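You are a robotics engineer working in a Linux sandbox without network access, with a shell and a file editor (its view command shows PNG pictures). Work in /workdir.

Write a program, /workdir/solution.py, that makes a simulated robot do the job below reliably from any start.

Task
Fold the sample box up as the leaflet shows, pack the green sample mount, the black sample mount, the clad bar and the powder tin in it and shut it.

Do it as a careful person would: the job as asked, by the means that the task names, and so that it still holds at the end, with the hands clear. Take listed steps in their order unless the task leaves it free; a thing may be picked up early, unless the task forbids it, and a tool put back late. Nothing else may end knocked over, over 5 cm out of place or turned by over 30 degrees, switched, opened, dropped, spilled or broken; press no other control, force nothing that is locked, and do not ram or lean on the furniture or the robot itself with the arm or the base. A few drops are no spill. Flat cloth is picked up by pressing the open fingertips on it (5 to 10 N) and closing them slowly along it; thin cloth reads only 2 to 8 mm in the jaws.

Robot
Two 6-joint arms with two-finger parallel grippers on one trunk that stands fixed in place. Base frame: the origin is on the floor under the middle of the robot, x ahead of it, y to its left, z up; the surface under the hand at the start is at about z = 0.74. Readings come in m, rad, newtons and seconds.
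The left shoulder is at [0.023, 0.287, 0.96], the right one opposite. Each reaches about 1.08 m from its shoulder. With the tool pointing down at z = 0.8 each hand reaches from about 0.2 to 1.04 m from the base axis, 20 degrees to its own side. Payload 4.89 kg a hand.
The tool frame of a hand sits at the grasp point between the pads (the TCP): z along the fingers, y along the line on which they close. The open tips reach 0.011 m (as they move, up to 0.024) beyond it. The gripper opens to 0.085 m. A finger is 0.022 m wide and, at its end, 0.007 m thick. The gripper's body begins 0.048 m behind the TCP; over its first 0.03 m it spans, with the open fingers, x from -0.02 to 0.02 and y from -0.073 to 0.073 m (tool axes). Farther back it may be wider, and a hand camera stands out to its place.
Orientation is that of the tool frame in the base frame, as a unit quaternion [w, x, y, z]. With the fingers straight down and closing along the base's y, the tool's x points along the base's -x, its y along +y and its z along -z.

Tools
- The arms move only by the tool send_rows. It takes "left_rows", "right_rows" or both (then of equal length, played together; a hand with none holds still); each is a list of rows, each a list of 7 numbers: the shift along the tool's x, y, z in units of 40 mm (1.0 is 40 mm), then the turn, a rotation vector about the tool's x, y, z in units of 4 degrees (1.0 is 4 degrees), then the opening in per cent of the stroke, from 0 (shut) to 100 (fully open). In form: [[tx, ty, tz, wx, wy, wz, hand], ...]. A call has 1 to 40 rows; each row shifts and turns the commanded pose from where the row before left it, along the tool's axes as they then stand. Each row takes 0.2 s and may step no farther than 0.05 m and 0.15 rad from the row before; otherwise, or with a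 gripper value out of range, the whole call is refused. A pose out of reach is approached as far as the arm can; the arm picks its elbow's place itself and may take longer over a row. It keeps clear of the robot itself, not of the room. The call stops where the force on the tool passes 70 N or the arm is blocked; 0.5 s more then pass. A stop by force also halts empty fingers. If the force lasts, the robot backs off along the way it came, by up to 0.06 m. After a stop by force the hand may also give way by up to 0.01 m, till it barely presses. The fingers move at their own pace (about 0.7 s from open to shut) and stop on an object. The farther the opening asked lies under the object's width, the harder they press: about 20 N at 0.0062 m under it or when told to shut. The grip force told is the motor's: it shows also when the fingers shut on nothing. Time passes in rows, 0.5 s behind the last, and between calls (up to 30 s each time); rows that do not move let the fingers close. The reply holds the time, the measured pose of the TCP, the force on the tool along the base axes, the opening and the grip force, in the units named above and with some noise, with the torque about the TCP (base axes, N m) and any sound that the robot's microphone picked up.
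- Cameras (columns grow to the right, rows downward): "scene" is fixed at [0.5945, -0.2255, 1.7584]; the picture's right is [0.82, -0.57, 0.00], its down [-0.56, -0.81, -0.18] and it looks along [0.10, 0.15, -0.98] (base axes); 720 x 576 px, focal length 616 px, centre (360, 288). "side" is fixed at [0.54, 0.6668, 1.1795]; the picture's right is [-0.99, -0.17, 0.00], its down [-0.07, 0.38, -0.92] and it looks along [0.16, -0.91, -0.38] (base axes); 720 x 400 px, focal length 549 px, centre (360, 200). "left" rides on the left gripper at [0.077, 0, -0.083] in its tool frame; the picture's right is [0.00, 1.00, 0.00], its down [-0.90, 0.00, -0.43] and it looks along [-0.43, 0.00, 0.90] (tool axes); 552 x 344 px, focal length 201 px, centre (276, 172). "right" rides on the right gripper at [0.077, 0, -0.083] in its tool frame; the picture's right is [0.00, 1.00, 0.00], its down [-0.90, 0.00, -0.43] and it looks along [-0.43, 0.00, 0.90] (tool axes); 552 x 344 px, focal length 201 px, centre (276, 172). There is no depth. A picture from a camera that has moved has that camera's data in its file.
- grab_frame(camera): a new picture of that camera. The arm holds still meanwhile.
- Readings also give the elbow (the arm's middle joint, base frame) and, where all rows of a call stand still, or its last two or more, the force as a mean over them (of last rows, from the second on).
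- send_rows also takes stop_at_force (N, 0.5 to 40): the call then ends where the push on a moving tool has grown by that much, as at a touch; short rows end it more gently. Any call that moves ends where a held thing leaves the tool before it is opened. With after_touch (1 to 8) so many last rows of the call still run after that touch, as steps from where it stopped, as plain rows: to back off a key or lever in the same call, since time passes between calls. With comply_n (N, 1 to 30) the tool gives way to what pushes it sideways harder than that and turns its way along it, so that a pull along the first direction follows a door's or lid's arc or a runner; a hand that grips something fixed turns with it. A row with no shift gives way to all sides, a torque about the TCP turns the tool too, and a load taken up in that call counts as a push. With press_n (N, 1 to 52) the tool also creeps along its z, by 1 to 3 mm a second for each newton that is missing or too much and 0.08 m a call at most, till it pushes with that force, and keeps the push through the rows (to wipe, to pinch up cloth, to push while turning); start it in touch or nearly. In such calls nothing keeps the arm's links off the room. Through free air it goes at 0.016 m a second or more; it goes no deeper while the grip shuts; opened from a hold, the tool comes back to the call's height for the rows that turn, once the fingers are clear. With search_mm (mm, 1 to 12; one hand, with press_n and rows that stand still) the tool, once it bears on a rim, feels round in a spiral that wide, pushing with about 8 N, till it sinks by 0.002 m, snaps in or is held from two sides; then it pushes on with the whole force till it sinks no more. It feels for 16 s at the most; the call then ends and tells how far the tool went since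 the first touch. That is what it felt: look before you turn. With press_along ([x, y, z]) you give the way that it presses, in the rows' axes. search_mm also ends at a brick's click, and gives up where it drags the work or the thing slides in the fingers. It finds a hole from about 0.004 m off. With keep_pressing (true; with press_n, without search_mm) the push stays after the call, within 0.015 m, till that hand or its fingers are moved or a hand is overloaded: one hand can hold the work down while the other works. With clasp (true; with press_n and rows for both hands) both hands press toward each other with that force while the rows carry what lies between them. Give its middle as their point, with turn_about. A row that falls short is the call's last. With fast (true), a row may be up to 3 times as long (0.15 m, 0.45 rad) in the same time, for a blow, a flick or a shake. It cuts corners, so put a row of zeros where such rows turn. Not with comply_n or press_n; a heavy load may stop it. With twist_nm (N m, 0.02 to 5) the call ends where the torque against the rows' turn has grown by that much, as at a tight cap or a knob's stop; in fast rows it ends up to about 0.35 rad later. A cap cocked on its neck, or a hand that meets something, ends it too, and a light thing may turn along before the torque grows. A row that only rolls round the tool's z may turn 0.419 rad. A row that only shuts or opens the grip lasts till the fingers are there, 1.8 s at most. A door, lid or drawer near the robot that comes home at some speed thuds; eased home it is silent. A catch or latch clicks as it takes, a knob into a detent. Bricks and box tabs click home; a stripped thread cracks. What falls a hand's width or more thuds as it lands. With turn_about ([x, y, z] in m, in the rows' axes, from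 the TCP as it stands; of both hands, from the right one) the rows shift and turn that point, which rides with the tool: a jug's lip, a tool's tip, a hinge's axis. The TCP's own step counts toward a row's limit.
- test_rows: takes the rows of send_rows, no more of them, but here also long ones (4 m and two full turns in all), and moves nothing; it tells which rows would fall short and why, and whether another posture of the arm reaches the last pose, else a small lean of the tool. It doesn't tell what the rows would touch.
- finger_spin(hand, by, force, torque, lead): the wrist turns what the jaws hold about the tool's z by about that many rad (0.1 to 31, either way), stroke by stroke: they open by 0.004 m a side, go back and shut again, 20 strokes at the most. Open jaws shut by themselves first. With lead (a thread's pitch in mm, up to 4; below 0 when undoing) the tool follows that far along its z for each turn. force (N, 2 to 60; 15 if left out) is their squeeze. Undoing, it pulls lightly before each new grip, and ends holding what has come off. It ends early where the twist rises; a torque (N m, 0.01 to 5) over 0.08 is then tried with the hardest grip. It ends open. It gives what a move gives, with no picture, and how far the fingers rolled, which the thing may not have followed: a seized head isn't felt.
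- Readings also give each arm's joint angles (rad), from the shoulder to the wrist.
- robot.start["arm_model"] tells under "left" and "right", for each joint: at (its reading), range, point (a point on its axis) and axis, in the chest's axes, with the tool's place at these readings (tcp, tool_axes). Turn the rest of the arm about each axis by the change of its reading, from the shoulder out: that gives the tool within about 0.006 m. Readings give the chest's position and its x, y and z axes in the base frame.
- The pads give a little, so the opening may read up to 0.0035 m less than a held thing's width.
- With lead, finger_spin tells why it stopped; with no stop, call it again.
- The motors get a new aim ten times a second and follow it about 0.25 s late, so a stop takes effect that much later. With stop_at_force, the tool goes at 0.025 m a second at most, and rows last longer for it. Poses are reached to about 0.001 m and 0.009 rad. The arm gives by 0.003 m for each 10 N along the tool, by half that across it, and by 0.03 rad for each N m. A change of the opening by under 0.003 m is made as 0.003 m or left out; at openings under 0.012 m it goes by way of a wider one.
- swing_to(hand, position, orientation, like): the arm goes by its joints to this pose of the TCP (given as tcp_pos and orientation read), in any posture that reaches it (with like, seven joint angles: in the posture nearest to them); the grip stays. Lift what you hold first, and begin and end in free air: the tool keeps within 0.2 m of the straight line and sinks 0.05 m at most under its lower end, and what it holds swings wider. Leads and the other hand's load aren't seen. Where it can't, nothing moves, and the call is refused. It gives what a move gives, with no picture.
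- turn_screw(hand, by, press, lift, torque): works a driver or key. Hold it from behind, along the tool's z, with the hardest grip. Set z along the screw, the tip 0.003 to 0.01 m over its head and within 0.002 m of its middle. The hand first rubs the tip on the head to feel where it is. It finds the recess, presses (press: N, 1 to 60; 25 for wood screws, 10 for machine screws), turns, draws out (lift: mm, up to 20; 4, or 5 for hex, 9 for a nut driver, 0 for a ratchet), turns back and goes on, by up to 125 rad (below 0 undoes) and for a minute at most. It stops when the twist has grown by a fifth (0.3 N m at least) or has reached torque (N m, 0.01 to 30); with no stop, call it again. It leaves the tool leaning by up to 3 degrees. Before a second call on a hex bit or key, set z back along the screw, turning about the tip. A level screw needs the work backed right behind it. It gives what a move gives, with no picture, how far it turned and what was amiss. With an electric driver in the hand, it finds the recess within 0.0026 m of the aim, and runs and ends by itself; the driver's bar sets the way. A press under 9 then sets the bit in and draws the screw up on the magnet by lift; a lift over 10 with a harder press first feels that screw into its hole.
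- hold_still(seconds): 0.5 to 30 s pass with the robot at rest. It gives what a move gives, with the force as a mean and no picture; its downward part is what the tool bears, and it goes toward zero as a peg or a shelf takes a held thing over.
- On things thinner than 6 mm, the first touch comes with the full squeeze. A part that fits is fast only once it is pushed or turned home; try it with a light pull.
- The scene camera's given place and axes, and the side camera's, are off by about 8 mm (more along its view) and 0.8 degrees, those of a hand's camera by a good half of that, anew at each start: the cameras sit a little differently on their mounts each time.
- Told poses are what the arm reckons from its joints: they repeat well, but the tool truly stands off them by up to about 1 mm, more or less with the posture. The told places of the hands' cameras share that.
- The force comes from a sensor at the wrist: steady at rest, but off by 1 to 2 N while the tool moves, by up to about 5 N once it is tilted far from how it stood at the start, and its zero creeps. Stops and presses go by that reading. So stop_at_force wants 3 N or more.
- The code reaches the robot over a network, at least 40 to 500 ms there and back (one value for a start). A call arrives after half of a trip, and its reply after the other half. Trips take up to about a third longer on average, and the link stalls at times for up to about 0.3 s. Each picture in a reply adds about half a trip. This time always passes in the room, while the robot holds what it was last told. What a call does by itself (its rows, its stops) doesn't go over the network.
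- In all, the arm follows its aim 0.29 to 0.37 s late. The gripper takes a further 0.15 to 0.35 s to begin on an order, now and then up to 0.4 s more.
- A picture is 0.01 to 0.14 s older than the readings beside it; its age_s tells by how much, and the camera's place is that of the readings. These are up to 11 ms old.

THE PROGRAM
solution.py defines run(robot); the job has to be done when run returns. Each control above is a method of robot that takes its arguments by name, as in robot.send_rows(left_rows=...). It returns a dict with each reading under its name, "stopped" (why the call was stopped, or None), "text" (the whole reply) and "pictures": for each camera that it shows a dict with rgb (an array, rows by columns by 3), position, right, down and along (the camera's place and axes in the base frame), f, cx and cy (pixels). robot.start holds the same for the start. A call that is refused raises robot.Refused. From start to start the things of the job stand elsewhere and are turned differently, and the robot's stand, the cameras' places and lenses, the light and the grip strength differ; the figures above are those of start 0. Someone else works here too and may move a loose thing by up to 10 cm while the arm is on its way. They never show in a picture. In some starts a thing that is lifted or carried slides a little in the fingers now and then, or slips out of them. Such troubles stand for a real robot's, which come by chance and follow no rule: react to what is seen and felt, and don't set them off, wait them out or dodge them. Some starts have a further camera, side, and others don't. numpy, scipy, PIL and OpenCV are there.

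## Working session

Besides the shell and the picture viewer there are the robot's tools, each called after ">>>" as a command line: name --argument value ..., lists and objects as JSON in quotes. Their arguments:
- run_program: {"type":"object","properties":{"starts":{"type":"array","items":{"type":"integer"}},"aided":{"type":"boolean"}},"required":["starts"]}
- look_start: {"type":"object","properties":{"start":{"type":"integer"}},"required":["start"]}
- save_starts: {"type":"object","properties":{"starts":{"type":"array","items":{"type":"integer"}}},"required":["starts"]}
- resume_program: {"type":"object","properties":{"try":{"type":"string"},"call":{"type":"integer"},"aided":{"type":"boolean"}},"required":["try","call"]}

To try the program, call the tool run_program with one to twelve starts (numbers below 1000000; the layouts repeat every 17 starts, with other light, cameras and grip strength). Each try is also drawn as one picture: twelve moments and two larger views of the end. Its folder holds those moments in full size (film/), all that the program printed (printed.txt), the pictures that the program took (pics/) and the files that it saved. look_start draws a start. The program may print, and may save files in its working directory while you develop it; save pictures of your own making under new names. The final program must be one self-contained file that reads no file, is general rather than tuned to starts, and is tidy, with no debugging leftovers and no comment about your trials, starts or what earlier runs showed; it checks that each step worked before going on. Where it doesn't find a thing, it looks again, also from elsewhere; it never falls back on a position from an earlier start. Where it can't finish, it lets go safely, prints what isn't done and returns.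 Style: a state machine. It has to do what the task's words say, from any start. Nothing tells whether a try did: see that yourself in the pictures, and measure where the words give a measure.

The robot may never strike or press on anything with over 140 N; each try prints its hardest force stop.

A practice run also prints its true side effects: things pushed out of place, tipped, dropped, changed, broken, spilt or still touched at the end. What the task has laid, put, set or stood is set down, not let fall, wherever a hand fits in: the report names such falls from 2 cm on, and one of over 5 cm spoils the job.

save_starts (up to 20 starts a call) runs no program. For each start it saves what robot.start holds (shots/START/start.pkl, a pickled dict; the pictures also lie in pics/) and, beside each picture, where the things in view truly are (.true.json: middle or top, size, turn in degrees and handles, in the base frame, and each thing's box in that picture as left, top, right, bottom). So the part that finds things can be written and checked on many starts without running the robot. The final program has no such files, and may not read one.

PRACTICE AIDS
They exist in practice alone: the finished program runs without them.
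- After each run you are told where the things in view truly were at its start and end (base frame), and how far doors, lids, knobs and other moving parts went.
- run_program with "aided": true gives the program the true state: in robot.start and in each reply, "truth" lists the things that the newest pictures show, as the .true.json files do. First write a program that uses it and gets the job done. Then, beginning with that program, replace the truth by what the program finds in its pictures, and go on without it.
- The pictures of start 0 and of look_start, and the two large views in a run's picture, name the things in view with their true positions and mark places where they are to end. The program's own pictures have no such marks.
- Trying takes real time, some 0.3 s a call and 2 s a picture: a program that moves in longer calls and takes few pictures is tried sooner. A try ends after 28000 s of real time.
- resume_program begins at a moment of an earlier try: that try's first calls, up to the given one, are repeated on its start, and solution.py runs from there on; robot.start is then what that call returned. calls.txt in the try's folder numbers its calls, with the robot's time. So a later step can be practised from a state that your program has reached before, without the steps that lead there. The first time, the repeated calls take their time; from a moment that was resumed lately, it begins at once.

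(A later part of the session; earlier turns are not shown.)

>>> run_program --starts '[288,289,290,291,292,293,294,295,296,297,298,299]'

```text
start 288: the program ran to its end; ended at 1060 s after 451 calls; force stops 0; side effects: none; picture: runs/095_start288/film.png
truly, at the start (base frame, m): sample box middle [0.736, -0.145, 0.742], turned -63.0 degrees; green sample mount middle [0.562, 0.043, 0.75], turned -142.0 degrees; sample box inside top [0.737, -0.144, 0.743], turned -63.0 degrees; black sample mount middle [0.679, 0.062, 0.75], turned 71.0 degrees; clad bar middle [0.722, -0.374, 0.749], turned -3.0 degrees; powder tin middle [0.616, -0.359, 0.752], turned 1.0 degrees; outer cone middle [0.73, 0.315, 0.876], turned -90.0 degrees; union nut middle [0.73, 0.315, 0.839], turned -90.0 degrees; sample box inner wall middle [0.609, -0.209, 0.742], turned to 0.0 degrees (shut 90.0, open 0.0); scrap tray middle [0.81, 0.16, 0.752], turned -90.0 degrees; sample box wall top middle [0.629, -0.199, 0.742], turned to 0.0 degrees (shut 90.0, open 0.0); sample box front wall middle [0.65, -0.188, 0.742], turned to -0.0 degrees (shut 90.0, open 0.0); sample box right front ear middle [0.699, -0.288, 0.742], turned to -0.0 degrees (shut 90.0, open 0.0); sample box left back ear middle [0.771, -0.003, 0.742], turned to 0.0 degrees (shut 90.0, open 0.0); sample box left side middle [0.686, -0.046, 0.742], turned to -0.0 degrees (shut 90.0, open 0.0); sample box left front ear middle [0.599, -0.09, 0.742], turned to -0.0 degrees (shut 90.0, open 0.0)
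truly, at the end (base frame, m): sample box middle [0.595, -0.143, 0.741], turned -85.0 degrees; green sample mount middle [0.566, -0.112, 0.753], turned -137.0 degrees; sample box inside top [0.597, -0.143, 0.743], turned -85.0 degrees; black sample mount middle [0.621, -0.108, 0.753], turned 76.0 degrees; clad bar middle [0.631, -0.173, 0.752], turned -86.0 degrees; powder tin middle [0.576, -0.177, 0.755], turned 6.0 degrees; sample box right front ear middle [0.528, -0.217, 0.761], turned to 89.5 degrees (shut 90.0, open 0.0); sample box wall top middle [0.522, -0.149, 0.78], turned to 90.8 degrees (shut 90.0, open 0.0); sample box front wall middle [0.519, -0.15, 0.761], turned to 89.2 degrees (shut 90.0, open 0.0); sample box inner wall middle [0.526, -0.149, 0.761], turned to 88.2 degrees (shut 90.0, open 0.0); sample box lid flap middle [0.532, -0.149, 0.758], turned to 99.6 degrees (shut 90.0, open 0.0); sample box right side middle [0.603, -0.235, 0.761], turned to 89.5 degrees (shut 90.0, open 0.0); sample box right lid wing middle [0.605, -0.231, 0.762], turned to 87.1 degrees (shut 90.0, open 0.0); sample box left front ear middle [0.517, -0.082, 0.761], turned to 89.5 degrees (shut 90.0, open 0.0); sample box lid middle [0.6, -0.143, 0.777], turned to 92.2 degrees (shut 90.0, open 0.0); outer cone middle [0.73, 0.315, 0.876], turned -90.0 degrees
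truly, parts that move: sample box inner wall turns from 90 (shut) to 0 (open) degrees: 0 at the start, 0 to 109.4 on the way, 88.2 at the end; sample box wall top turns from 90 (shut) to 0 (open) degrees: 0 at the start, -0.4 to 98.2 on the way, 90.8 at the end; sample box front wall turns from 90 (shut) to 0 (open) degrees: -0 at the start, -0 to 90.7 on the way, 89.2 at the end; sample box right front ear turns from 90 (shut) to 0 (open) degrees: -0 at the start, -41.5 to 153.3 on the way, 89.5 at the end; sample box left back ear turns from 90 (shut) to 0 (open) degrees: 0 at the start, -37.6 to 153 on the way, 90 at the end; sample box left side turns from 90 (shut) to 0 (open) degrees: -0 at the start, -0.1 to 148.7 on the way, 89.3 at the end; sample box left front ear turns from 90 (shut) to 0 (open) degrees: -0 at the start, -37.6 to 153.4 on the way, 89.5 at the end; sample box right side turns from 90 (shut) to 0 (open) degrees: -0 at the start, -0.1 to 149.6 on the way, 89.5 at the end
The box is folded, packed and shut.

start 289: the program ran to its end; ended at 1007 s after 467 calls; force stops 0; side effects: none; picture: runs/095_start289/film.png
truly, at the start (base frame, m): sample box middle [0.695, -0.121, 0.741], turned -82.0 degrees; green sample mount middle [0.625, 0.067, 0.75], turned -18.0 degrees; sample box inside top [0.696, -0.121, 0.743], turned -82.0 degrees; black sample mount middle [0.674, 0.137, 0.75], turned 79.0 degrees; clad bar middle [0.644, -0.393, 0.749], turned -89.0 degrees; powder tin middle [0.897, -0.357, 0.752], turned -131.0 degrees; outer cone middle [0.73, 0.315, 0.876], turned -90.0 degrees; union nut middle [0.73, 0.315, 0.839], turned -90.0 degrees; sample box left front ear middle [0.584, -0.024, 0.741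], turned to 0.0 degrees (shut 90.0, open 0.0); sample box left side middle [0.68, -0.011, 0.741], turned to 0.0 degrees (shut 90.0, open 0.0); sample box right front ear middle [0.613, -0.244, 0.741], turned to 0.0 degrees (shut 90.0, open 0.0); scrap tray middle [0.81, 0.16, 0.752], turned -90.0 degrees; sample box left back ear middle [0.775, 0.001, 0.741], turned to 0.0 degrees (shut 90.0, open 0.0); sample box right side middle [0.709, -0.231, 0.741], turned to 0.0 degrees (shut 90.0, open 0.0); sample box wall top middle [0.577, -0.137, 0.741], turned to 0.0 degrees (shut 90.0, open 0.0); sample box front wall middle [0.599, -0.134, 0.741], turned to -0.0 degrees (shut 90.0, open 0.0)
truly, at the end (base frame, m): sample box middle [0.59, -0.141, 0.741], turned -85.0 degrees; green sample mount middle [0.562, -0.111, 0.753], turned -12.0 degrees; sample box inside top [0.592, -0.141, 0.743], turned -85.0 degrees; black sample mount middle [0.615, -0.106, 0.753], turned 84.0 degrees; clad bar middle [0.627, -0.173, 0.752], turned -84.0 degrees; powder tin middle [0.572, -0.179, 0.755], turned -126.0 degrees; sample box right front ear middle [0.523, -0.215, 0.761], turned to 89.5 degrees (shut 90.0, open 0.0); sample box wall top middle [0.517, -0.148, 0.781], turned to 88.8 degrees (shut 90.0, open 0.0); sample box front wall middle [0.513, -0.148, 0.761], turned to 89.2 degrees (shut 90.0, open 0.0); sample box inner wall middle [0.521, -0.148, 0.761], turned to 90.1 degrees (shut 90.0, open 0.0); sample box lid flap middle [0.527, -0.147, 0.759], turned to 100.0 degrees (shut 90.0, open 0.0); sample box right side middle [0.598, -0.233, 0.761], turned to 89.3 degrees (shut 90.0, open 0.0); sample box right lid wing middle [0.601, -0.228, 0.762], turned to 87.1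 degrees (shut 90.0, open 0.0); sample box left front ear middle [0.511, -0.081, 0.761], turned to 89.5 degrees (shut 90.0, open 0.0); sample box lid middle [0.595, -0.141, 0.777], turned to 92.1 degrees (shut 90.0, open 0.0); outer cone middle [0.73, 0.315, 0.876], turned -90.0 degrees
truly, parts that move: sample box left front ear turns from 90 (shut) to 0 (open) degrees: 0 at the start, -30.8 to 150.9 on the way, 89.5 at the end; sample box left side turns from 90 (shut) to 0 (open) degrees: 0 at the start, -0.1 to 147.1 on the way, 89.3 at the end; sample box right front ear turns from 90 (shut) to 0 (open) degrees: 0 at the start, -45.6 to 155.8 on the way, 89.5 at the end; sample box left back ear turns from 90 (shut) to 0 (open) degrees: 0 at the start, -30.7 to 150.8 on the way, 90 at the end; sample box right side turns from 90 (shut) to 0 (open) degrees: 0 at the start, -0.1 to 150.7 on the way, 89.3 at the end; sample box wall top turns from 90 (shut) to 0 (open) degrees: 0 at the start, -0.1 to 98.5 on the way, 88.8 at the end; sample box front wall turns from 90 (shut) to 0 (open) degrees: -0 at the start, -0 to 90.8 on the way, 89.2 at the end; sample box inner wall turns from 90 (shut) to 0 (open) degrees: 0 at the start, 0 to 110.1 on the way, 90.1 at the end
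The box is folded, packed and shut.

start 290: the program ran to its end; ended at 1065 s after 455 calls; force stops 0; side effects: none; picture: runs/095_start290/film.png
truly, at the start (base frame, m): sample box middle [0.729, -0.149, 0.741], turned -88.0 degrees; green sample mount middle [0.554, 0.078, 0.75], turned -97.0 degrees; sample box inside top [0.731, -0.149, 0.743], turned -88.0 degrees; black sample mount middle [0.697, 0.046, 0.75], turned -138.0 degrees; clad bar middle [0.612, -0.364, 0.749], turned -38.0 degrees; powder tin middle [0.926, -0.353, 0.752], turned -149.0 degrees; outer cone middle [0.73, 0.315, 0.876], turned -90.0 degrees; union nut middle [0.73, 0.315, 0.839], turned -90.0 degrees; sample box right front ear middle [0.636, -0.264, 0.741], turned to 0.0 degrees (shut 90.0, open 0.0); sample box left front ear middle [0.628, -0.042, 0.741], turned to 0.0 degrees (shut 90.0, open 0.0); sample box inner wall middle [0.588, -0.154, 0.741], turned to 0.0 degrees (shut 90.0, open 0.0); sample box wall top middle [0.61, -0.154, 0.741], turned to 0.0 degrees (shut 90.0, open 0.0); sample box front wall middle [0.633, -0.153, 0.741], turned to -0.0 degrees (shut 90.0, open 0.0); sample box right side middle [0.733, -0.261, 0.741], turned to 0.0 degrees (shut 90.0, open 0.0); sample box left side middle [0.725, -0.038, 0.741], turned to 0.0 degrees (shut 90.0, open 0.0); scrap tray middle [0.81, 0.16, 0.752], turned -90.0 degrees
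truly, at the end (base frame, m): sample box middle [0.589, -0.144, 0.741], turned -86.0 degrees; green sample mount middle [0.56, -0.113, 0.753], turned -93.0 degrees; sample box inside top [0.59, -0.144, 0.743], turned -86.0 degrees; black sample mount middle [0.615, -0.11, 0.753], turned -134.0 degrees; clad bar middle [0.623, -0.175, 0.752], turned -85.0 degrees; powder tin middle [0.566, -0.18, 0.755], turned -145.0 degrees; sample box right front ear middle [0.521, -0.217, 0.761], turned to 89.5 degrees (shut 90.0, open 0.0); sample box wall top middle [0.515, -0.15, 0.78], turned to 92.7 degrees (shut 90.0, open 0.0); sample box front wall middle [0.512, -0.15, 0.761], turned to 89.2 degrees (shut 90.0, open 0.0); sample box inner wall middle [0.519, -0.15, 0.761], turned to 86.3 degrees (shut 90.0, open 0.0); sample box lid flap middle [0.526, -0.149, 0.758], turned to 100.7 degrees (shut 90.0, open 0.0); sample box right side middle [0.596, -0.236, 0.761], turned to 89.6 degrees (shut 90.0, open 0.0); sample box right lid wing middle [0.598, -0.232, 0.762], turned to 87.1 degrees (shut 90.0, open 0.0); sample box left front ear middle [0.51, -0.083, 0.761], turned to 89.5 degrees (shut 90.0, open 0.0); sample box lid middle [0.593, -0.144, 0.777], turned to 92.3 degrees (shut 90.0, open 0.0); outer cone middle [0.73, 0.315, 0.876], turned -90.0 degrees
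truly, parts that move: sample box right front ear turns from 90 (shut) to 0 (open) degrees: 0 at the start, -47.7 to 151.7 on the way, 89.5 at the end; sample box left front ear turns from 90 (shut) to 0 (open) degrees: 0 at the start, -40.4 to 152.5 on the way, 89.5 at the end; sample box inner wall turns from 90 (shut) to 0 (open) degrees: 0 at the start, 0 to 108.9 on the way, 86.3 at the end; sample box wall top turns from 90 (shut) to 0 (open) degrees: 0 at the start, -0.3 to 98.6 on the way, 92.7 at the end; sample box front wall turns from 90 (shut) to 0 (open) degrees: -0 at the start, -0 to 90.7 on the way, 89.2 at the end; sample box right side turns from 90 (shut) to 0 (open) degrees: 0 at the start, -0.1 to 151.2 on the way, 89.6 at the end; sample box left side turns from 90 (shut) to 0 (open) degrees: 0 at the start, -0.1 to 149.4 on the way, 89.4 at the end; sample box back wall turns from 90 (shut) to 0 (open) degrees: -0 at the start, -0.3 to 90.6 on the way, 90.6 at the end
The box is folded, packed and shut.

start 291: the program ran to its end; ended at 1058 s after 505 calls; force stops 0; side effects: none; picture: runs/095_start291/film.png
truly, at the start (base frame, m): sample box middle [0.758, -0.213, 0.741], turned -112.0 degrees; green sample mount middle [0.767, 0.147, 0.75], turned 21.0 degrees; sample box inside top [0.759, -0.214, 0.743], turned -112.0 degrees; black sample mount middle [0.692, -0.015, 0.75], turned -55.0 degrees; clad bar middle [0.675, -0.387, 0.749], turned -23.0 degrees; powder tin middle [0.852, -0.468, 0.752], turned -11.0 degrees; outer cone middle [0.78, 0.265, 0.876], turned -90.0 degrees; union nut middle [0.78, 0.265, 0.839], turned -90.0 degrees; sample box right front ear middle [0.625, -0.279, 0.741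], turned to 0.0 degrees (shut 90.0, open 0.0); sample box right side middle [0.715, -0.316, 0.741], turned to 0.0 degrees (shut 90.0, open 0.0); scrap tray middle [0.86, 0.11, 0.752], turned -90.0 degrees; sample box left front ear middle [0.71, -0.074, 0.741], turned to 0.0 degrees (shut 90.0, open 0.0); sample box front wall middle [0.669, -0.177, 0.741], turned to -0.0 degrees (shut 90.0, open 0.0); burnt lens middle [0.75, 0.405, 0.748], turned -90.0 degrees; sample box wall top middle [0.648, -0.168, 0.741], turned to 0.0 degrees (shut 90.0, open 0.0); sample box inner wall middle [0.627, -0.159, 0.741], turned to 0.0 degrees (shut 90.0, open 0.0)
truly, at the end (base frame, m): sample box middle [0.64, -0.15, 0.741], turned -86.0 degrees; green sample mount middle [0.61, -0.118, 0.753], turned -6.0 degrees; sample box inside top [0.641, -0.15, 0.743], turned -86.0 degrees; black sample mount middle [0.665, -0.115, 0.753], turned -51.0 degrees; clad bar middle [0.673, -0.18, 0.752], turned -86.0 degrees; powder tin middle [0.617, -0.184, 0.755], turned -7.0 degrees; sample box right front ear middle [0.571, -0.222, 0.761], turned to 89.5 degrees (shut 90.0, open 0.0); sample box wall top middle [0.566, -0.155, 0.78], turned to 89.7 degrees (shut 90.0, open 0.0); sample box front wall middle [0.563, -0.155, 0.761], turned to 89.2 degrees (shut 90.0, open 0.0); sample box inner wall middle [0.57, -0.155, 0.761], turned to 89.3 degrees (shut 90.0, open 0.0); sample box lid flap middle [0.576, -0.154, 0.759], turned to 96.7 degrees (shut 90.0, open 0.0); sample box right side middle [0.646, -0.241, 0.761], turned to 89.4 degrees (shut 90.0, open 0.0); sample box right lid wing middle [0.648, -0.237, 0.762], turned to 87.1 degrees (shut 90.0, open 0.0); sample box left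 front ear middle [0.562, -0.088, 0.761], turned to 89.5 degrees (shut 90.0, open 0.0)
truly, parts that move: sample box right front ear turns from 90 (shut) to 0 (open) degrees: 0 at the start, -41 to 152.1 on the way, 89.5 at the end; sample box right side turns from 90 (shut) to 0 (open) degrees: 0 at the start, -0.1 to 149.5 on the way, 89.4 at the end; sample box left front ear turns from 90 (shut) to 0 (open) degrees: 0 at the start, -36.7 to 151.5 on the way, 89.5 at the end; sample box front wall turns from 90 (shut) to 0 (open) degrees: -0 at the start, -0 to 90.7 on the way, 89.2 at the end; sample box wall top turns from 90 (shut) to 0 (open) degrees: 0 at the start, -0.6 to 98.3 on the way, 89.7 at the end; sample box inner wall turns from 90 (shut) to 0 (open) degrees: 0 at the start, -0.5 to 109.6 on the way, 89.3 at the end; sample box back wall turns from 90 (shut) to 0 (open) degrees: -0 at the start, -0.3 to 90.6 on the way, 90.6 at the end; sample box right back ear turns from 90 (shut) to 0 (open) degrees: 0 at the start, -41 to 154.6 on the way, 90 at the end
The box is folded, packed and shut.

start 292: the program ran to its end; ended at 1101 s after 489 calls; force stops 0; side effects: none; picture: runs/095_start292/film.png
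truly, at the start (base frame, m): sample box middle [0.736, -0.228, 0.741], turned -83.0 degrees; green sample mount middle [0.597, 0.034, 0.75], turned 178.0 degrees; sample box inside top [0.738, -0.228, 0.743], turned -83.0 degrees; black sample mount middle [0.647, -0.044, 0.75], turned -179.0 degrees; clad bar middle [0.672, -0.482, 0.749], turned -129.0 degrees; powder tin middle [0.882, -0.448, 0.752], turned 118.0 degrees; outer cone middle [0.78, 0.215, 0.876], turned -90.0 degrees; union nut middle [0.78, 0.215, 0.839], turned -90.0 degrees; sample box left front ear middle [0.626, -0.129, 0.741], turned to 0.0 degrees (shut 90.0, open 0.0); sample box left side middle [0.723, -0.118, 0.741], turned to 0.0 degrees (shut 90.0, open 0.0); sample box right front ear middle [0.652, -0.35, 0.741], turned to 0.0 degrees (shut 90.0, open 0.0); sample box inner wall middle [0.596, -0.245, 0.741], turned to 0.0 degrees (shut 90.0, open 0.0); sample box wall top middle [0.618, -0.242, 0.741], turned to 0.0 degrees (shut 90.0, open 0.0); scrap tray middle [0.86, 0.06, 0.752], turned -90.0 degrees; sample box right side middle [0.749, -0.338, 0.741], turned to 0.0 degrees (shut 90.0, open 0.0); sample box front wall middle [0.641, -0.239, 0.741], turned to -0.0 degrees (shut 90.0, open 0.0)
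truly, at the end (base frame, m): sample box middle [0.64, -0.184, 0.741], turned -85.0 degrees; green sample mount middle [0.612, -0.154, 0.753], turned -177.0 degrees; sample box inside top [0.642, -0.184, 0.743], turned -85.0 degrees; black sample mount middle [0.666, -0.147, 0.753], turned -173.0 degrees; clad bar middle [0.677, -0.217, 0.752], turned -85.0 degrees; powder tin middle [0.621, -0.218, 0.755], turned 123.0 degrees; sample box right front ear middle [0.573, -0.258, 0.761], turned to 89.5 degrees (shut 90.0, open 0.0); sample box wall top middle [0.567, -0.191, 0.78], turned to 91.7 degrees (shut 90.0, open 0.0); sample box front wall middle [0.564, -0.191, 0.761], turned to 89.2 degrees (shut 90.0, open 0.0); sample box inner wall middle [0.571, -0.191, 0.761], turned to 87.2 degrees (shut 90.0, open 0.0); sample box lid flap middle [0.576, -0.19, 0.76], turned to 97.7 degrees (shut 90.0, open 0.0); sample box left front ear middle [0.561, -0.124, 0.761], turned to 89.5 degrees (shut 90.0, open 0.0); sample box right side middle [0.649, -0.276, 0.761], turned to 89.3 degrees (shut 90.0, open 0.0); sample box right lid wing middle [0.651, -0.271, 0.763], turned to 87.1 degrees (shut 90.0, open 0.0); sample box lid middle [0.645, -0.184, 0.777], turned to 91.7 degrees (shut 90.0, open 0.0)
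truly, parts that move: sample box left front ear turns from 90 (shut) to 0 (open) degrees: 0 at the start, -38.6 to 151.4 on the way, 89.5 at the end; sample box left side turns from 90 (shut) to 0 (open) degrees: 0 at the start, -0.1 to 148.9 on the way, 89.3 at the end; sample box right front ear turns from 90 (shut) to 0 (open) degrees: 0 at the start, -37.3 to 152.5 on the way, 89.5 at the end; sample box inner wall turns from 90 (shut) to 0 (open) degrees: 0 at the start, -0.2 to 109 on the way, 87.2 at the end; sample box wall top turns from 90 (shut) to 0 (open) degrees: 0 at the start, -0.4 to 98.2 on the way, 91.7 at the end; sample box right side turns from 90 (shut) to 0 (open) degrees: 0 at the start, 0 to 148.6 on the way, 89.3 at the end; sample box front wall turns from 90 (shut) to 0 (open) degrees: -0 at the start, -0 to 90.7 on the way, 89.2 at the end; sample box back wall turns from 90 (shut) to 0 (open) degrees: -0 at the start, -0.3 to 90.6 on the way, 90.6 at the end
The box is folded, packed and shut.

start 293: the program ran to its end; ended at 1313 s after 553 calls; force stops 0; side effects: none; picture: runs/095_start293/film.png
truly, at the start (base frame, m): sample box middle [0.664, -0.212, 0.742], turned 88.0 degrees; green sample mount middle [0.588, 0.11, 0.75], turned 97.0 degrees; sample box inside top [0.663, -0.212, 0.743], turned 88.0 degrees; black sample mount middle [0.634, -0.017, 0.75], turned -150.0 degrees; clad bar middle [0.612, -0.418, 0.749], turned -68.0 degrees; powder tin middle [0.741, -0.423, 0.752], turned -152.0 degrees; outer cone middle [0.63, 0.265, 0.876], turned -90.0 degrees; union nut middle [0.63, 0.265, 0.839], turned -90.0 degrees; scrap tray middle [0.71, 0.11, 0.752], turned -90.0 degrees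; sample box left back ear middle [0.566, -0.32, 0.742], turned to 0.0 degrees (shut 90.0, open 0.0); sample box left lid wing middle [0.472, -0.308, 0.741], turned to 0.0 degrees (shut 90.0, open 0.0); sample box right back ear middle [0.572, -0.098, 0.742], turned to 0.0 degrees (shut 90.0, open 0.0); sample box left side middle [0.661, -0.323, 0.742], turned to -0.0 degrees (shut 90.0, open 0.0); sample box right lid wing middle [0.477, -0.105, 0.741], turned to 0.0 degrees (shut 90.0, open 0.0); sample box right side middle [0.667, -0.101, 0.742], turned to -0.0 degrees (shut 90.0, open 0.0); sample box lid middle [0.477, -0.207, 0.741], turned to 0.1 degrees (shut 90.0, open 0.0)
truly, at the end (base frame, m): sample box middle [0.516, -0.143, 0.741], turned -88.0 degrees; green sample mount middle [0.49, -0.111, 0.753], turned 99.0 degrees; sample box inside top [0.518, -0.143, 0.743], turned -88.0 degrees; black sample mount middle [0.544, -0.109, 0.753], turned -148.0 degrees; clad bar middle [0.548, -0.176, 0.752], turned -88.0 degrees; powder tin middle [0.494, -0.176, 0.755], turned -149.0 degrees; sample box right front ear middle [0.445, -0.214, 0.761], turned to 89.5 degrees (shut 90.0, open 0.0); sample box wall top middle [0.443, -0.146, 0.78], turned to 91.5 degrees (shut 90.0, open 0.0); sample box right side middle [0.519, -0.235, 0.761], turned to 89.3 degrees (shut 90.0, open 0.0); sample box right lid wing middle [0.522, -0.231, 0.762], turned to 87.1 degrees (shut 90.0, open 0.0); sample box front wall middle [0.439, -0.146, 0.761], turned to 89.2 degrees (shut 90.0, open 0.0); sample box inner wall middle [0.446, -0.146, 0.761], turned to 87.4 degrees (shut 90.0, open 0.0); outer cone middle [0.63, 0.265, 0.876], turned -90.0 degrees; sample box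 lid flap middle [0.452, -0.146, 0.758], turned to 98.5 degrees (shut 90.0, open 0.0); union nut middle [0.63, 0.265, 0.839], turned -90.0 degrees; burnt lens middle [0.6, 0.405, 0.748], turned -90.0 degrees
truly, parts that move: sample box left back ear turns from 90 (shut) to 0 (open) degrees: 0 at the start, -41 to 153.9 on the way, 90 at the end; sample box left lid wing turns from 90 (shut) to 0 (open) degrees: 0 at the start, 0 to 123.6 on the way, 87.1 at the end; sample box right back ear turns from 90 (shut) to 0 (open) degrees: 0 at the start, -42.1 to 153.2 on the way, 90 at the end; sample box left side turns from 90 (shut) to 0 (open) degrees: -0 at the start, -0.1 to 149.5 on the way, 89.3 at the end; sample box right lid wing turns from 90 (shut) to 0 (open) degrees: 0 at the start, 0 to 123.6 on the way, 87.1 at the end; sample box right side turns from 90 (shut) to 0 (open) degrees: -0 at the start, -0.2 to 149.8 on the way, 89.3 at the end; sample box lid turns from 90 (shut) to 0 (open) degrees: 0.1 at the start, -0.3 to 92.2 on the way, 92.2 at the end; sample box lid flap turns from 90 (shut) to 0 (open) degrees: -0 at the start, -0.2 to 165.8 on the way, 98.5 at the end
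pack clad bar: the clad bar slipped out of the fingers
The box is folded, packed and shut.

start 294: the program ran to its end; ended at 1059 s after 458 calls; force stops 0; side effects: none; picture: runs/095_start294/film.png
truly, at the start (base frame, m): sample box middle [0.685, -0.215, 0.742], turned -109.0 degrees; green sample mount middle [0.681, 0.153, 0.75], turned 27.0 degrees; sample box inside top [0.687, -0.216, 0.743], turned -109.0 degrees; black sample mount middle [0.825, -0.028, 0.75], turned -129.0 degrees; clad bar middle [0.569, -0.438, 0.749], turned 141.0 degrees; powder tin middle [0.808, -0.469, 0.752], turned 65.0 degrees; outer cone middle [0.73, 0.315, 0.876], turned -90.0 degrees; union nut middle [0.73, 0.315, 0.839], turned -90.0 degrees; sample box right side middle [0.648, -0.32, 0.742], turned to -0.0 degrees (shut 90.0, open 0.0); sample box right front ear middle [0.556, -0.288, 0.742], turned to -0.0 degrees (shut 90.0, open 0.0); scrap tray middle [0.81, 0.16, 0.752], turned -90.0 degrees; sample box right back ear middle [0.739, -0.351, 0.742], turned to 0.0 degrees (shut 90.0, open 0.0); sample box left front ear middle [0.629, -0.078, 0.742], turned to -0.0 degrees (shut 90.0, open 0.0); sample box front wall middle [0.594, -0.183, 0.742], turned to -0.0 degrees (shut 90.0, open 0.0); sample box wall top middle [0.572, -0.176, 0.742], turned to 0.0 degrees (shut 90.0, open 0.0); sample box inner wall middle [0.551, -0.168, 0.742], turned to 0.0 degrees (shut 90.0, open 0.0)
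truly, at the end (base frame, m): sample box middle [0.597, -0.145, 0.741], turned -87.0 degrees; green sample mount middle [0.569, -0.113, 0.753], turned 30.0 degrees; sample box inside top [0.599, -0.145, 0.743], turned -87.0 degrees; black sample mount middle [0.624, -0.11, 0.753], turned -126.0 degrees; clad bar middle [0.631, -0.175, 0.752], turned 93.0 degrees; powder tin middle [0.576, -0.178, 0.755], turned 68.0 degrees; sample box right front ear middle [0.527, -0.216, 0.761], turned to 89.5 degrees (shut 90.0, open 0.0); sample box wall top middle [0.524, -0.148, 0.78], turned to 92.5 degrees (shut 90.0, open 0.0); sample box front wall middle [0.52, -0.149, 0.761], turned to 89.2 degrees (shut 90.0, open 0.0); sample box inner wall middle [0.528, -0.148, 0.761], turned to 86.4 degrees (shut 90.0, open 0.0); sample box lid flap middle [0.534, -0.148, 0.758], turned to 98.8 degrees (shut 90.0, open 0.0); sample box right side middle [0.601, -0.237, 0.761], turned to 89.6 degrees (shut 90.0, open 0.0); sample box right lid wing middle [0.604, -0.233, 0.762], turned to 87.1 degrees (shut 90.0, open 0.0); sample box left front ear middle [0.521, -0.081, 0.761], turned to 89.5 degrees (shut 90.0, open 0.0); sample box lid middle [0.602, -0.145, 0.777], turned to 92.3 degrees (shut 90.0, open 0.0); outer cone middle [0.73, 0.315, 0.876], turned -90.0 degrees
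truly, parts that move: sample box right side turns from 90 (shut) to 0 (open) degrees: -0 at the start, -0.1 to 151.5 on the way, 89.6 at the end; sample box right front ear turns from 90 (shut) to 0 (open) degrees: -0 at the start, -48.9 to 155.2 on the way, 89.5 at the end; sample box right back ear turns from 90 (shut) to 0 (open) degrees: 0 at the start, -48.8 to 155.8 on the way, 90.7 at the end; sample box left front ear turns from 90 (shut) to 0 (open) degrees: -0 at the start, -39.9 to 152.6 on the way, 89.5 at the end; sample box front wall turns from 90 (shut) to 0 (open) degrees: -0 at the start, -0 to 90.8 on the way, 89.2 at the end; sample box wall top turns from 90 (shut) to 0 (open) degrees: 0 at the start, -0.4 to 98.8 on the way, 92.5 at the end; sample box inner wall turns from 90 (shut) to 0 (open) degrees: 0 at the start, -0.2 to 108.5 on the way, 86.4 at the end; sample box back wall turns from 90 (shut) to 0 (open) degrees: -0.1 at the start, -0.3 to 90.5 on the way, 90.5 at the end
The box is folded, packed and shut.

start 295: the program ran to its end; ended at 999 s after 450 calls; force stops 0; side effects: none; picture: runs/095_start295/film.png
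truly, at the start (base frame, m): sample box middle [0.663, -0.213, 0.741], turned -69.0 degrees; green sample mount middle [0.594, 0.042, 0.75], turned 85.0 degrees; sample box inside top [0.664, -0.212, 0.743], turned -69.0 degrees; black sample mount middle [0.682, 0.036, 0.75], turned -111.0 degrees; clad bar middle [0.732, -0.417, 0.749], turned 112.0 degrees; powder tin middle [0.63, -0.445, 0.752], turned 78.0 degrees; sample box right front ear middle [0.613, -0.352, 0.741], turned to 0.0 degrees (shut 90.0, open 0.0); sample box inner wall middle [0.531, -0.265, 0.741], turned to 0.0 degrees (shut 90.0, open 0.0); outer cone middle [0.73, 0.265, 0.876], turned -90.0 degrees; sample box wall top middle [0.552, -0.256, 0.741], turned to -0.0 degrees (shut 90.0, open 0.0); sample box left side middle [0.622, -0.109, 0.741], turned to 0.0 degrees (shut 90.0, open 0.0); sample box front wall middle [0.573, -0.248, 0.741], turned to -0.0 degrees (shut 90.0, open 0.0); sample box left front ear middle [0.532, -0.145, 0.741], turned to 0.0 degrees (shut 90.0, open 0.0); union nut middle [0.73, 0.265, 0.839], turned -90.0 degrees; sample box left back ear middle [0.711, -0.075, 0.741], turned to 0.0 degrees (shut 90.0, open 0.0); sample box right side middle [0.703, -0.316, 0.741], turned to 0.0 degrees (shut 90.0, open 0.0)
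truly, at the end (base frame, m): sample box middle [0.593, -0.148, 0.741], turned -83.0 degrees; green sample mount middle [0.565, -0.118, 0.753], turned 92.0 degrees; sample box inside top [0.595, -0.148, 0.743], turned -83.0 degrees; black sample mount middle [0.618, -0.112, 0.753], turned -104.0 degrees; clad bar middle [0.63, -0.178, 0.752], turned 96.0 degrees; powder tin middle [0.573, -0.184, 0.755], turned 85.0 degrees; sample box right front ear middle [0.528, -0.224, 0.761], turned to 89.5 degrees (shut 90.0, open 0.0); sample box wall top middle [0.52, -0.157, 0.78], turned to 90.5 degrees (shut 90.0, open 0.0); sample box front wall middle [0.517, -0.157, 0.761], turned to 89.2 degrees (shut 90.0, open 0.0); sample box inner wall middle [0.524, -0.156, 0.761], turned to 88.4 degrees (shut 90.0, open 0.0); sample box lid flap middle [0.529, -0.156, 0.76], turned to 97.2 degrees (shut 90.0, open 0.0); sample box right side middle [0.604, -0.239, 0.761], turned to 89.5 degrees (shut 90.0, open 0.0); sample box right lid wing middle [0.606, -0.235, 0.763], turned to 87.1 degrees (shut 90.0, open 0.0); sample box left front ear middle [0.512, -0.09, 0.761], turned to 89.5 degrees (shut 90.0, open 0.0); sample box lid middle [0.598, -0.148, 0.778], turned to 91.4 degrees (shut 90.0, open 0.0); outer cone middle [0.73, 0.265, 0.876], turned -90.0 degrees
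truly, parts that move: sample box right front ear turns from 90 (shut) to 0 (open) degrees: 0 at the start, -44.2 to 153.3 on the way, 89.5 at the end; sample box inner wall turns from 90 (shut) to 0 (open) degrees: 0 at the start, -0.4 to 108.9 on the way, 88.4 at the end; sample box wall top turns from 90 (shut) to 0 (open) degrees: -0 at the start, -0.5 to 98.4 on the way, 90.5 at the end; sample box left side turns from 90 (shut) to 0 (open) degrees: 0 at the start, -0.1 to 148.9 on the way, 89.3 at the end; sample box front wall turns from 90 (shut) to 0 (open) degrees: -0 at the start, -0 to 90.7 on the way, 89.2 at the end; sample box left front ear turns from 90 (shut) to 0 (open) degrees: 0 at the start, -38.3 to 151.5 on the way, 89.5 at the end; sample box left back ear turns from 90 (shut) to 0 (open) degrees: 0 at the start, -38.2 to 152.3 on the way, 90 at the end; sample box right side turns from 90 (shut) to 0 (open) degrees: 0 at the start, 0 to 150.3 on the way, 89.5 at the end
The box is folded, packed and shut.

start 296: the program ran to its end; ended at 1005 s after 471 calls; force stops 0; side effects: none; picture: runs/095_start296/film.png
truly, at the start (base frame, m): sample box middle [0.62, -0.109, 0.741], turned -117.0 degrees; green sample mount middle [0.599, 0.182, 0.75], turned -162.0 degrees; sample box inside top [0.621, -0.11, 0.743], turned -117.0 degrees; black sample mount middle [0.584, 0.111, 0.75], turned -168.0 degrees; clad bar middle [0.467, -0.339, 0.749], turned 64.0 degrees; powder tin middle [0.492, -0.478, 0.752], turned -54.0 degrees; outer cone middle [0.63, 0.315, 0.876], turned -90.0 degrees; sample box left front ear middle [0.584, 0.034, 0.741], turned to 0.0 degrees (shut 90.0, open 0.0); union nut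 middle [0.63, 0.315, 0.839], turned -90.0 degrees; sample box right back ear middle [0.653, -0.251, 0.741], turned to 0.0 degrees (shut 90.0, open 0.0); sample box right side middle [0.568, -0.208, 0.741], turned to 0.0 degrees (shut 90.0, open 0.0); sample box inner wall middle [0.494, -0.044, 0.741], turned to 0.0 degrees (shut 90.0, open 0.0); sample box wall top middle [0.514, -0.054, 0.741], turned to 0.0 degrees (shut 90.0, open 0.0); sample box left side middle [0.671, -0.01, 0.741], turned to 0.0 degrees (shut 90.0, open 0.0); sample box front wall middle [0.534, -0.065, 0.741], turned to -0.0 degrees (shut 90.0, open 0.0); scrap tray middle [0.71, 0.16, 0.752], turned -90.0 degrees
truly, at the end (base frame, m): sample box middle [0.512, -0.136, 0.741], turned -86.0 degrees; green sample mount middle [0.484, -0.106, 0.753], turned -158.0 degrees; sample box inside top [0.514, -0.136, 0.743], turned -86.0 degrees; black sample mount middle [0.539, -0.101, 0.753], turned -163.0 degrees; clad bar middle [0.547, -0.167, 0.752], turned 94.0 degrees; powder tin middle [0.492, -0.171, 0.755], turned -50.0 degrees; sample box right front ear middle [0.444, -0.209, 0.761], turned to 89.5 degrees (shut 90.0, open 0.0); sample box wall top middle [0.439, -0.142, 0.78], turned to 90.3 degrees (shut 90.0, open 0.0); outer cone middle [0.63, 0.315, 0.876], turned -90.0 degrees; sample box right side middle [0.519, -0.228, 0.761], turned to 89.6 degrees (shut 90.0, open 0.0); sample box right lid wing middle [0.521, -0.223, 0.763], turned to 87.1 degrees (shut 90.0, open 0.0); sample box front wall middle [0.435, -0.142, 0.761], turned to 89.2 degrees (shut 90.0, open 0.0); union nut middle [0.63, 0.315, 0.839], turned -90.0 degrees; sample box inner wall middle [0.443, -0.141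, 0.761], turned to 88.6 degrees (shut 90.0, open 0.0); sample box lid flap middle [0.449, -0.141, 0.76], turned to 99.4 degrees (shut 90.0, open 0.0); burnt lens middle [0.6, 0.455, 0.748], turned -90.0 degrees
truly, parts that move: sample box left front ear turns from 90 (shut) to 0 (open) degrees: 0 at the start, -40.1 to 154.1 on the way, 89.5 at the end; sample box right back ear turns from 90 (shut) to 0 (open) degrees: 0 at the start, -45 to 153 on the way, 90 at the end; sample box right side turns from 90 (shut) to 0 (open) degrees: 0 at the start, -0.1 to 150.5 on the way, 89.6 at the end; sample box inner wall turns from 90 (shut) to 0 (open) degrees: 0 at the start, -0.8 to 109.1 on the way, 88.6 at the end; sample box wall top turns from 90 (shut) to 0 (open) degrees: 0 at the start, -0.7 to 98.4 on the way, 90.3 at the end; sample box left side turns from 90 (shut) to 0 (open) degrees: 0 at the start, -0.1 to 149.3 on the way, 89.4 at the end; sample box front wall turns from 90 (shut) to 0 (open) degrees: -0 at the start, -0 to 90.7 on the way, 89.2 at the end; sample box right front ear turns from 90 (shut) to 0 (open) degrees: 0 at the start, -45 to 151.5 on the way, 89.5 at the end
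The box is folded, packed and shut.

start 297: the program ran to its end; ended at 1146 s after 463 calls; force stops 0; side effects: none; picture: runs/095_start297/film.png
truly, at the start (base frame, m): sample box middle [0.57, -0.135, 0.741], turned -77.0 degrees; green sample mount middle [0.594, 0.137, 0.75], turned -100.0 degrees; sample box inside top [0.572, -0.135, 0.743], turned -77.0 degrees; black sample mount middle [0.541, 0.054, 0.75], turned -107.0 degrees; clad bar middle [0.534, -0.432, 0.749], turned -110.0 degrees; powder tin middle [0.74, -0.37, 0.752], turned -47.0 degrees; outer cone middle [0.63, 0.315, 0.876], turned -90.0 degrees; sample box left back ear middle [0.638, -0.005, 0.741], turned to 0.0 degrees (shut 90.0, open 0.0); scrap tray middle [0.71, 0.16, 0.752], turned -90.0 degrees; sample box left lid wing middle [0.732, 0.007, 0.741], turned to 0.0 degrees (shut 90.0, open 0.0); union nut middle [0.63, 0.315, 0.839], turned -90.0 degrees; sample box left side middle [0.545, -0.027, 0.741], turned to 0.0 degrees (shut 90.0, open 0.0); sample box right front ear middle [0.501, -0.265, 0.741], turned to 0.0 degrees (shut 90.0, open 0.0); sample box back wall middle [0.664, -0.113, 0.741], turned to -0.0 degrees (shut 90.0, open 0.0); sample box lid middle [0.752, -0.092, 0.741], turned to 0.0 degrees (shut 90.0, open 0.0); sample box right side middle [0.596, -0.243, 0.741], turned to 0.0 degrees (shut 90.0, open 0.0)
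truly, at the end (base frame, m): sample box middle [0.515, -0.144, 0.741], turned -85.0 degrees; green sample mount middle [0.485, -0.112, 0.753], turned -95.0 degrees; sample box inside top [0.516, -0.143, 0.743], turned -85.0 degrees; black sample mount middle [0.54, -0.109, 0.753], turned -102.0 degrees; clad bar middle [0.548, -0.178, 0.752], turned -85.0 degrees; powder tin middle [0.494, -0.179, 0.755], turned -42.0 degrees; sample box right front ear middle [0.447, -0.217, 0.761], turned to 89.5 degrees (shut 90.0, open 0.0); sample box wall top middle [0.441, -0.15, 0.78], turned to 90.9 degrees (shut 90.0, open 0.0); outer cone middle [0.63, 0.315, 0.876], turned -90.0 degrees; sample box front wall middle [0.438, -0.15, 0.761], turned to 89.2 degrees (shut 90.0, open 0.0); sample box right side middle [0.523, -0.235, 0.761], turned to 89.5 degrees (shut 90.0, open 0.0); sample box right lid wing middle [0.525, -0.231, 0.762], turned to 87.1 degrees (shut 90.0, open 0.0); sample box inner wall middle [0.445, -0.15, 0.761], turned to 88.1 degrees (shut 90.0, open 0.0); union nut middle [0.63, 0.315, 0.839], turned -90.0 degrees; sample box lid flap middle [0.451, -0.149, 0.759], turned to 98.4 degrees (shut 90.0, open 0.0); burnt lens middle [0.6, 0.455, 0.748], turned -90.0 degrees
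truly, parts that move: sample box left back ear turns from 90 (shut) to 0 (open) degrees: 0 at the start, -40.5 to 151.6 on the way, 90 at the end; sample box left lid wing turns from 90 (shut) to 0 (open) degrees: 0 at the start, 0 to 123.2 on the way, 87.1 at the end; sample box left side turns from 90 (shut) to 0 (open) degrees: 0 at the start, -0.1 to 149.4 on the way, 89.5 at the end; sample box right front ear turns from 90 (shut) to 0 (open) degrees: 0 at the start, -42.3 to 153 on the way, 89.5 at the end; sample box back wall turns from 90 (shut) to 0 (open) degrees: -0 at the start, -0.3 to 90.6 on the way, 90.6 at the end; sample box lid turns from 90 (shut) to 0 (open) degrees: 0 at the start, -0.3 to 92.1 on the way, 92.1 at the end; sample box right side turns from 90 (shut) to 0 (open) degrees: 0 at the start, -0.1 to 149.8 on the way, 89.5 at the end; sample box inner wall turns from 90 (shut) to 0 (open) degrees: 0 at the start, -0.1 to 109.2 on the way, 88.1 at the end
pack clad bar: the clad bar slipped out of the fingers
The box is folded, packed and shut.

start 298: the program ran to its end; ended at 1142 s after 460 calls; force stops 0; side effects: none; picture: runs/095_start298/film.png
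truly, at the start (base frame, m): sample box middle [0.664, -0.183, 0.741], turned -120.0 degrees; green sample mount middle [0.681, 0.133, 0.75], turned 155.0 degrees; sample box inside top [0.665, -0.184, 0.743], turned -120.0 degrees; black sample mount middle [0.72, 0.017, 0.75], turned 121.0 degrees; clad bar middle [0.635, -0.487, 0.749], turned 34.0 degrees; powder tin middle [0.598, -0.376, 0.752], turned 55.0 degrees; outer cone middle [0.73, 0.315, 0.876], turned -90.0 degrees; union nut middle [0.73, 0.315, 0.839], turned -90.0 degrees; sample box left front ear middle [0.634, -0.039, 0.741], turned to 0.0 degrees (shut 90.0, open 0.0); sample box right back ear middle [0.692, -0.327, 0.741], turned to 0.0 degrees (shut 90.0, open 0.0); scrap tray middle [0.81, 0.16, 0.752], turned -90.0 degrees; sample box right side middle [0.609, -0.28, 0.741], turned to 0.0 degrees (shut 90.0, open 0.0); sample box left side middle [0.719, -0.087, 0.741], turned to 0.0 degrees (shut 90.0, open 0.0); sample box right lid wing middle [0.778, -0.365, 0.741], turned to 0.0 degrees (shut 90.0, open 0.0); sample box right front ear middle [0.524, -0.232, 0.741], turned to 0.0 degrees (shut 90.0, open 0.0); sample box wall top middle [0.56, -0.124, 0.741], turned to 0.0 degrees (shut 90.0, open 0.0)
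truly, at the end (base frame, m): sample box middle [0.596, -0.144, 0.741], turned -87.0 degrees; green sample mount middle [0.569, -0.11, 0.753], turned 158.0 degrees; sample box inside top [0.598, -0.143, 0.743], turned -87.0 degrees; black sample mount middle [0.624, -0.107, 0.753], turned 124.0 degrees; clad bar middle [0.629, -0.176, 0.752], turned 93.0 degrees; powder tin middle [0.577, -0.176, 0.755], turned 58.0 degrees; sample box right front ear middle [0.527, -0.215, 0.761], turned to 89.5 degrees (shut 90.0, open 0.0); sample box wall top middle [0.523, -0.148, 0.78], turned to 90.7 degrees (shut 90.0, open 0.0); sample box front wall middle [0.52, -0.148, 0.761], turned to 89.2 degrees (shut 90.0, open 0.0); sample box inner wall middle [0.527, -0.147, 0.761], turned to 88.2 degrees (shut 90.0, open 0.0); sample box lid flap middle [0.533, -0.147, 0.759], turned to 98.8 degrees (shut 90.0, open 0.0); sample box right side middle [0.601, -0.235, 0.761], turned to 89.5 degrees (shut 90.0, open 0.0); sample box right lid wing middle [0.604, -0.231, 0.763], turned to 87.1 degrees (shut 90.0, open 0.0); sample box left front ear middle [0.519, -0.08, 0.761], turned to 89.5 degrees (shut 90.0, open 0.0); sample box lid middle [0.601, -0.143, 0.777], turned to 91.9 degrees (shut 90.0, open 0.0); outer cone middle [0.73, 0.315, 0.876], turned -90.0 degrees
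truly, parts that move: sample box left front ear turns from 90 (shut) to 0 (open) degrees: 0 at the start, -38.5 to 155.4 on the way, 89.5 at the end; sample box right back ear turns from 90 (shut) to 0 (open) degrees: 0 at the start, -43.8 to 154.2 on the way, 90 at the end; sample box right side turns from 90 (shut) to 0 (open) degrees: 0 at the start, -0.1 to 150.2 on the way, 89.5 at the end; sample box left side turns from 90 (shut) to 0 (open) degrees: 0 at the start, -0.1 to 148.9 on the way, 89.2 at the end; sample box right lid wing turns from 90 (shut) to 0 (open) degrees: 0 at the start, 0 to 123.8 on the way, 87.1 at the end; sample box right front ear turns from 90 (shut) to 0 (open) degrees: 0 at the start, -43.8 to 150.1 on the way, 89.5 at the end; sample box wall top turns from 90 (shut) to 0 (open) degrees: 0 at the start, -0.5 to 98.6 on the way, 90.7 at the end; sample box inner wall turns from 90 (shut) to 0 (open) degrees: 0 at the start, -0.1 to 109.2 on the way, 88.2 at the end
The box is folded, packed and shut.

start 299: the program ran to its end; ended at 1210 s after 499 calls; force stops 0; side effects: none; picture: runs/095_start299/film.png
truly, at the start (base frame, m): sample box middle [0.613, -0.225, 0.742], turned -64.0 degrees; green sample mount middle [0.466, -0.064, 0.75], turned 173.0 degrees; sample box inside top [0.615, -0.225, 0.743], turned -64.0 degrees; black sample mount middle [0.576, -0.031, 0.75], turned -170.0 degrees; clad bar middle [0.467, -0.442, 0.749], turned 25.0 degrees; powder tin middle [0.61, -0.454, 0.752], turned 139.0 degrees; outer cone middle [0.63, 0.215, 0.876], turned -90.0 degrees; union nut middle [0.63, 0.215, 0.839], turned -90.0 degrees; scrap tray middle [0.71, 0.06, 0.752], turned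 -90.0 degrees; sample box left back ear middle [0.65, -0.084, 0.742], turned to 0.0 degrees (shut 90.0, open 0.0); sample box left side middle [0.564, -0.126, 0.742], turned to -0.0 degrees (shut 90.0, open 0.0); sample box left lid wing middle [0.739, -0.051, 0.741], turned to 0.0 degrees (shut 90.0, open 0.0); sample box right front ear middle [0.574, -0.368, 0.742], turned to -0.0 degrees (shut 90.0, open 0.0); sample box left front ear middle [0.477, -0.169, 0.742], turned to -0.0 degrees (shut 90.0, open 0.0); sample box inner wall middle [0.486, -0.288, 0.742], turned to 0.0 degrees (shut 90.0, open 0.0); sample box wall top middle [0.506, -0.278, 0.742], turned to 0.0 degrees (shut 90.0, open 0.0)
truly, at the end (base frame, m): sample box middle [0.518, -0.172, 0.741], turned -83.0 degrees; green sample mount middle [0.487, -0.139, 0.753], turned 173.0 degrees; sample box inside top [0.52, -0.172, 0.743], turned -83.0 degrees; black sample mount middle [0.543, -0.132, 0.753], turned -162.0 degrees; clad bar middle [0.553, -0.201, 0.752], turned 97.0 degrees; powder tin middle [0.498, -0.204, 0.755], turned 147.0 degrees; sample box right front ear middle [0.454, -0.248, 0.761], turned to 89.5 degrees (shut 90.0, open 0.0); sample box wall top middle [0.445, -0.181, 0.78], turned to 91.3 degrees (shut 90.0, open 0.0); sample box front wall middle [0.442, -0.182, 0.761], turned to 89.2 degrees (shut 90.0, open 0.0); sample box inner wall middle [0.449, -0.181, 0.761], turned to 87.6 degrees (shut 90.0, open 0.0); sample box lid flap middle [0.455, -0.18, 0.759], turned to 100.3 degrees (shut 90.0, open 0.0); sample box right side middle [0.53, -0.263, 0.761], turned to 89.4 degrees (shut 90.0, open 0.0); sample box right lid wing middle [0.532, -0.259, 0.763],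 turned to 87.1 degrees (shut 90.0, open 0.0); sample box lid middle [0.523, -0.172, 0.777], turned to 91.8 degrees (shut 90.0, open 0.0); sample box left front ear middle [0.437, -0.115, 0.761], turned to 89.5 degrees (shut 90.0, open 0.0); burnt lens middle [0.6, 0.355, 0.748], turned -90.0 degrees
truly, parts that move: sample box left back ear turns from 90 (shut) to 0 (open) degrees: 0 at the start, -43.1 to 153.7 on the way, 90.1 at the end; sample box left side turns from 90 (shut) to 0 (open) degrees: -0 at the start, -0.1 to 150 on the way, 89.5 at the end; sample box left lid wing turns from 90 (shut) to 0 (open) degrees: 0 at the start, 0 to 123.4 on the way, 87.1 at the end; sample box right front ear turns from 90 (shut) to 0 (open) degrees: -0 at the start, -40.3 to 152.4 on the way, 89.5 at the end; sample box left front ear turns from 90 (shut) to 0 (open) degrees: -0 at the start, -43.1 to 152.3 on the way, 89.5 at the end; sample box inner wall turns from 90 (shut) to 0 (open) degrees: 0 at the start, -0.1 to 108.5 on the way, 87.6 at the end; sample box wall top turns from 90 (shut) to 0 (open) degrees: 0 at the start, -0.3 to 98.3 on the way, 91.3 at the end; sample box front wall turns from 90 (shut) to 0 (open) degrees: -0 at the start, -0 to 90.7 on the way, 89.2 at the end
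park green sample mount: the green sample mount slipped out of the fingers
pack green sample mount: the green sample mount slipped out of the fingers
The box is folded, packed and shut.
```

```bash
cd /workdir && python3 dev/montage66.py 095 2>&1 | tail -3; md5sum solution.py dev/final_v12.py runs/095_start299/solution.py runs/093_start277/solution.py; cat runs/093_start*/printed.txt runs/095_start*/printed.txt | sort | uniq -c; echo; grep -n "print(" solution.py; grep -n -i "start [0-9]\|trial\|debug\|truth\|open(\|pickle\|TODO" solution.py; sed -n 1,22p solution.py
```

```text
133a5cf5a9eca351c4ede1c092fb2395  solution.py
133a5cf5a9eca351c4ede1c092fb2395  dev/final_v12.py
133a5cf5a9eca351c4ede1c092fb2395  runs/095_start299/solution.py
133a5cf5a9eca351c4ede1c092fb2395  runs/093_start277/solution.py
     24 The box is folded, packed and shut.
      2 pack clad bar: the clad bar slipped out of the fingers
      1 pack green sample mount: the green sample mount slipped out of the fingers
      1 pack powder tin: the powder tin is not between the fingers
      1 park green sample mount: the green sample mount is not between the fingers
      2 park green sample mount: the green sample mount slipped out of the fingers
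      1 shut: the box is not as expected

1176:                print(f"{' '.join(state)}: {trouble}")
1181:            print(f"Gave up at '{' '.join(state)}'. Not done: {', '.join(self.left_to_do())}.")
1183:            print("The box is folded, packed and shut.")
2042:            print(f"The hands could not be taken all the way back: {trouble}")
471:        total, trial = 0.0, {**folds, name: angle}
473:            expected = expected_edges(view, place, trial)
474:            misses = edge_misses([find_edges(expected, 3)], place, trial)
"""Folds the sample box, packs the two mounts, the clad bar and the powder tin, and shuts it.

Lengths are in mm and angles in degrees. "Table" coordinates are those of the robot's base, with
z = 0 on the table top. "Box" coordinates have their origin under the middle of the box's floor,
x toward the lid and y to the left of that.
"""
import re
from collections import Counter, namedtuple
from functools import cached_property
from itertools import product

import cv2
import numpy as np
from scipy.spatial.transform import Rotation

TABLE_TOP = np.array([0.0, 0.0, 740.0])
X, Y, Z = np.eye(3)


# ---------------------------------------------------------------- geometry

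def vec(*values):
```

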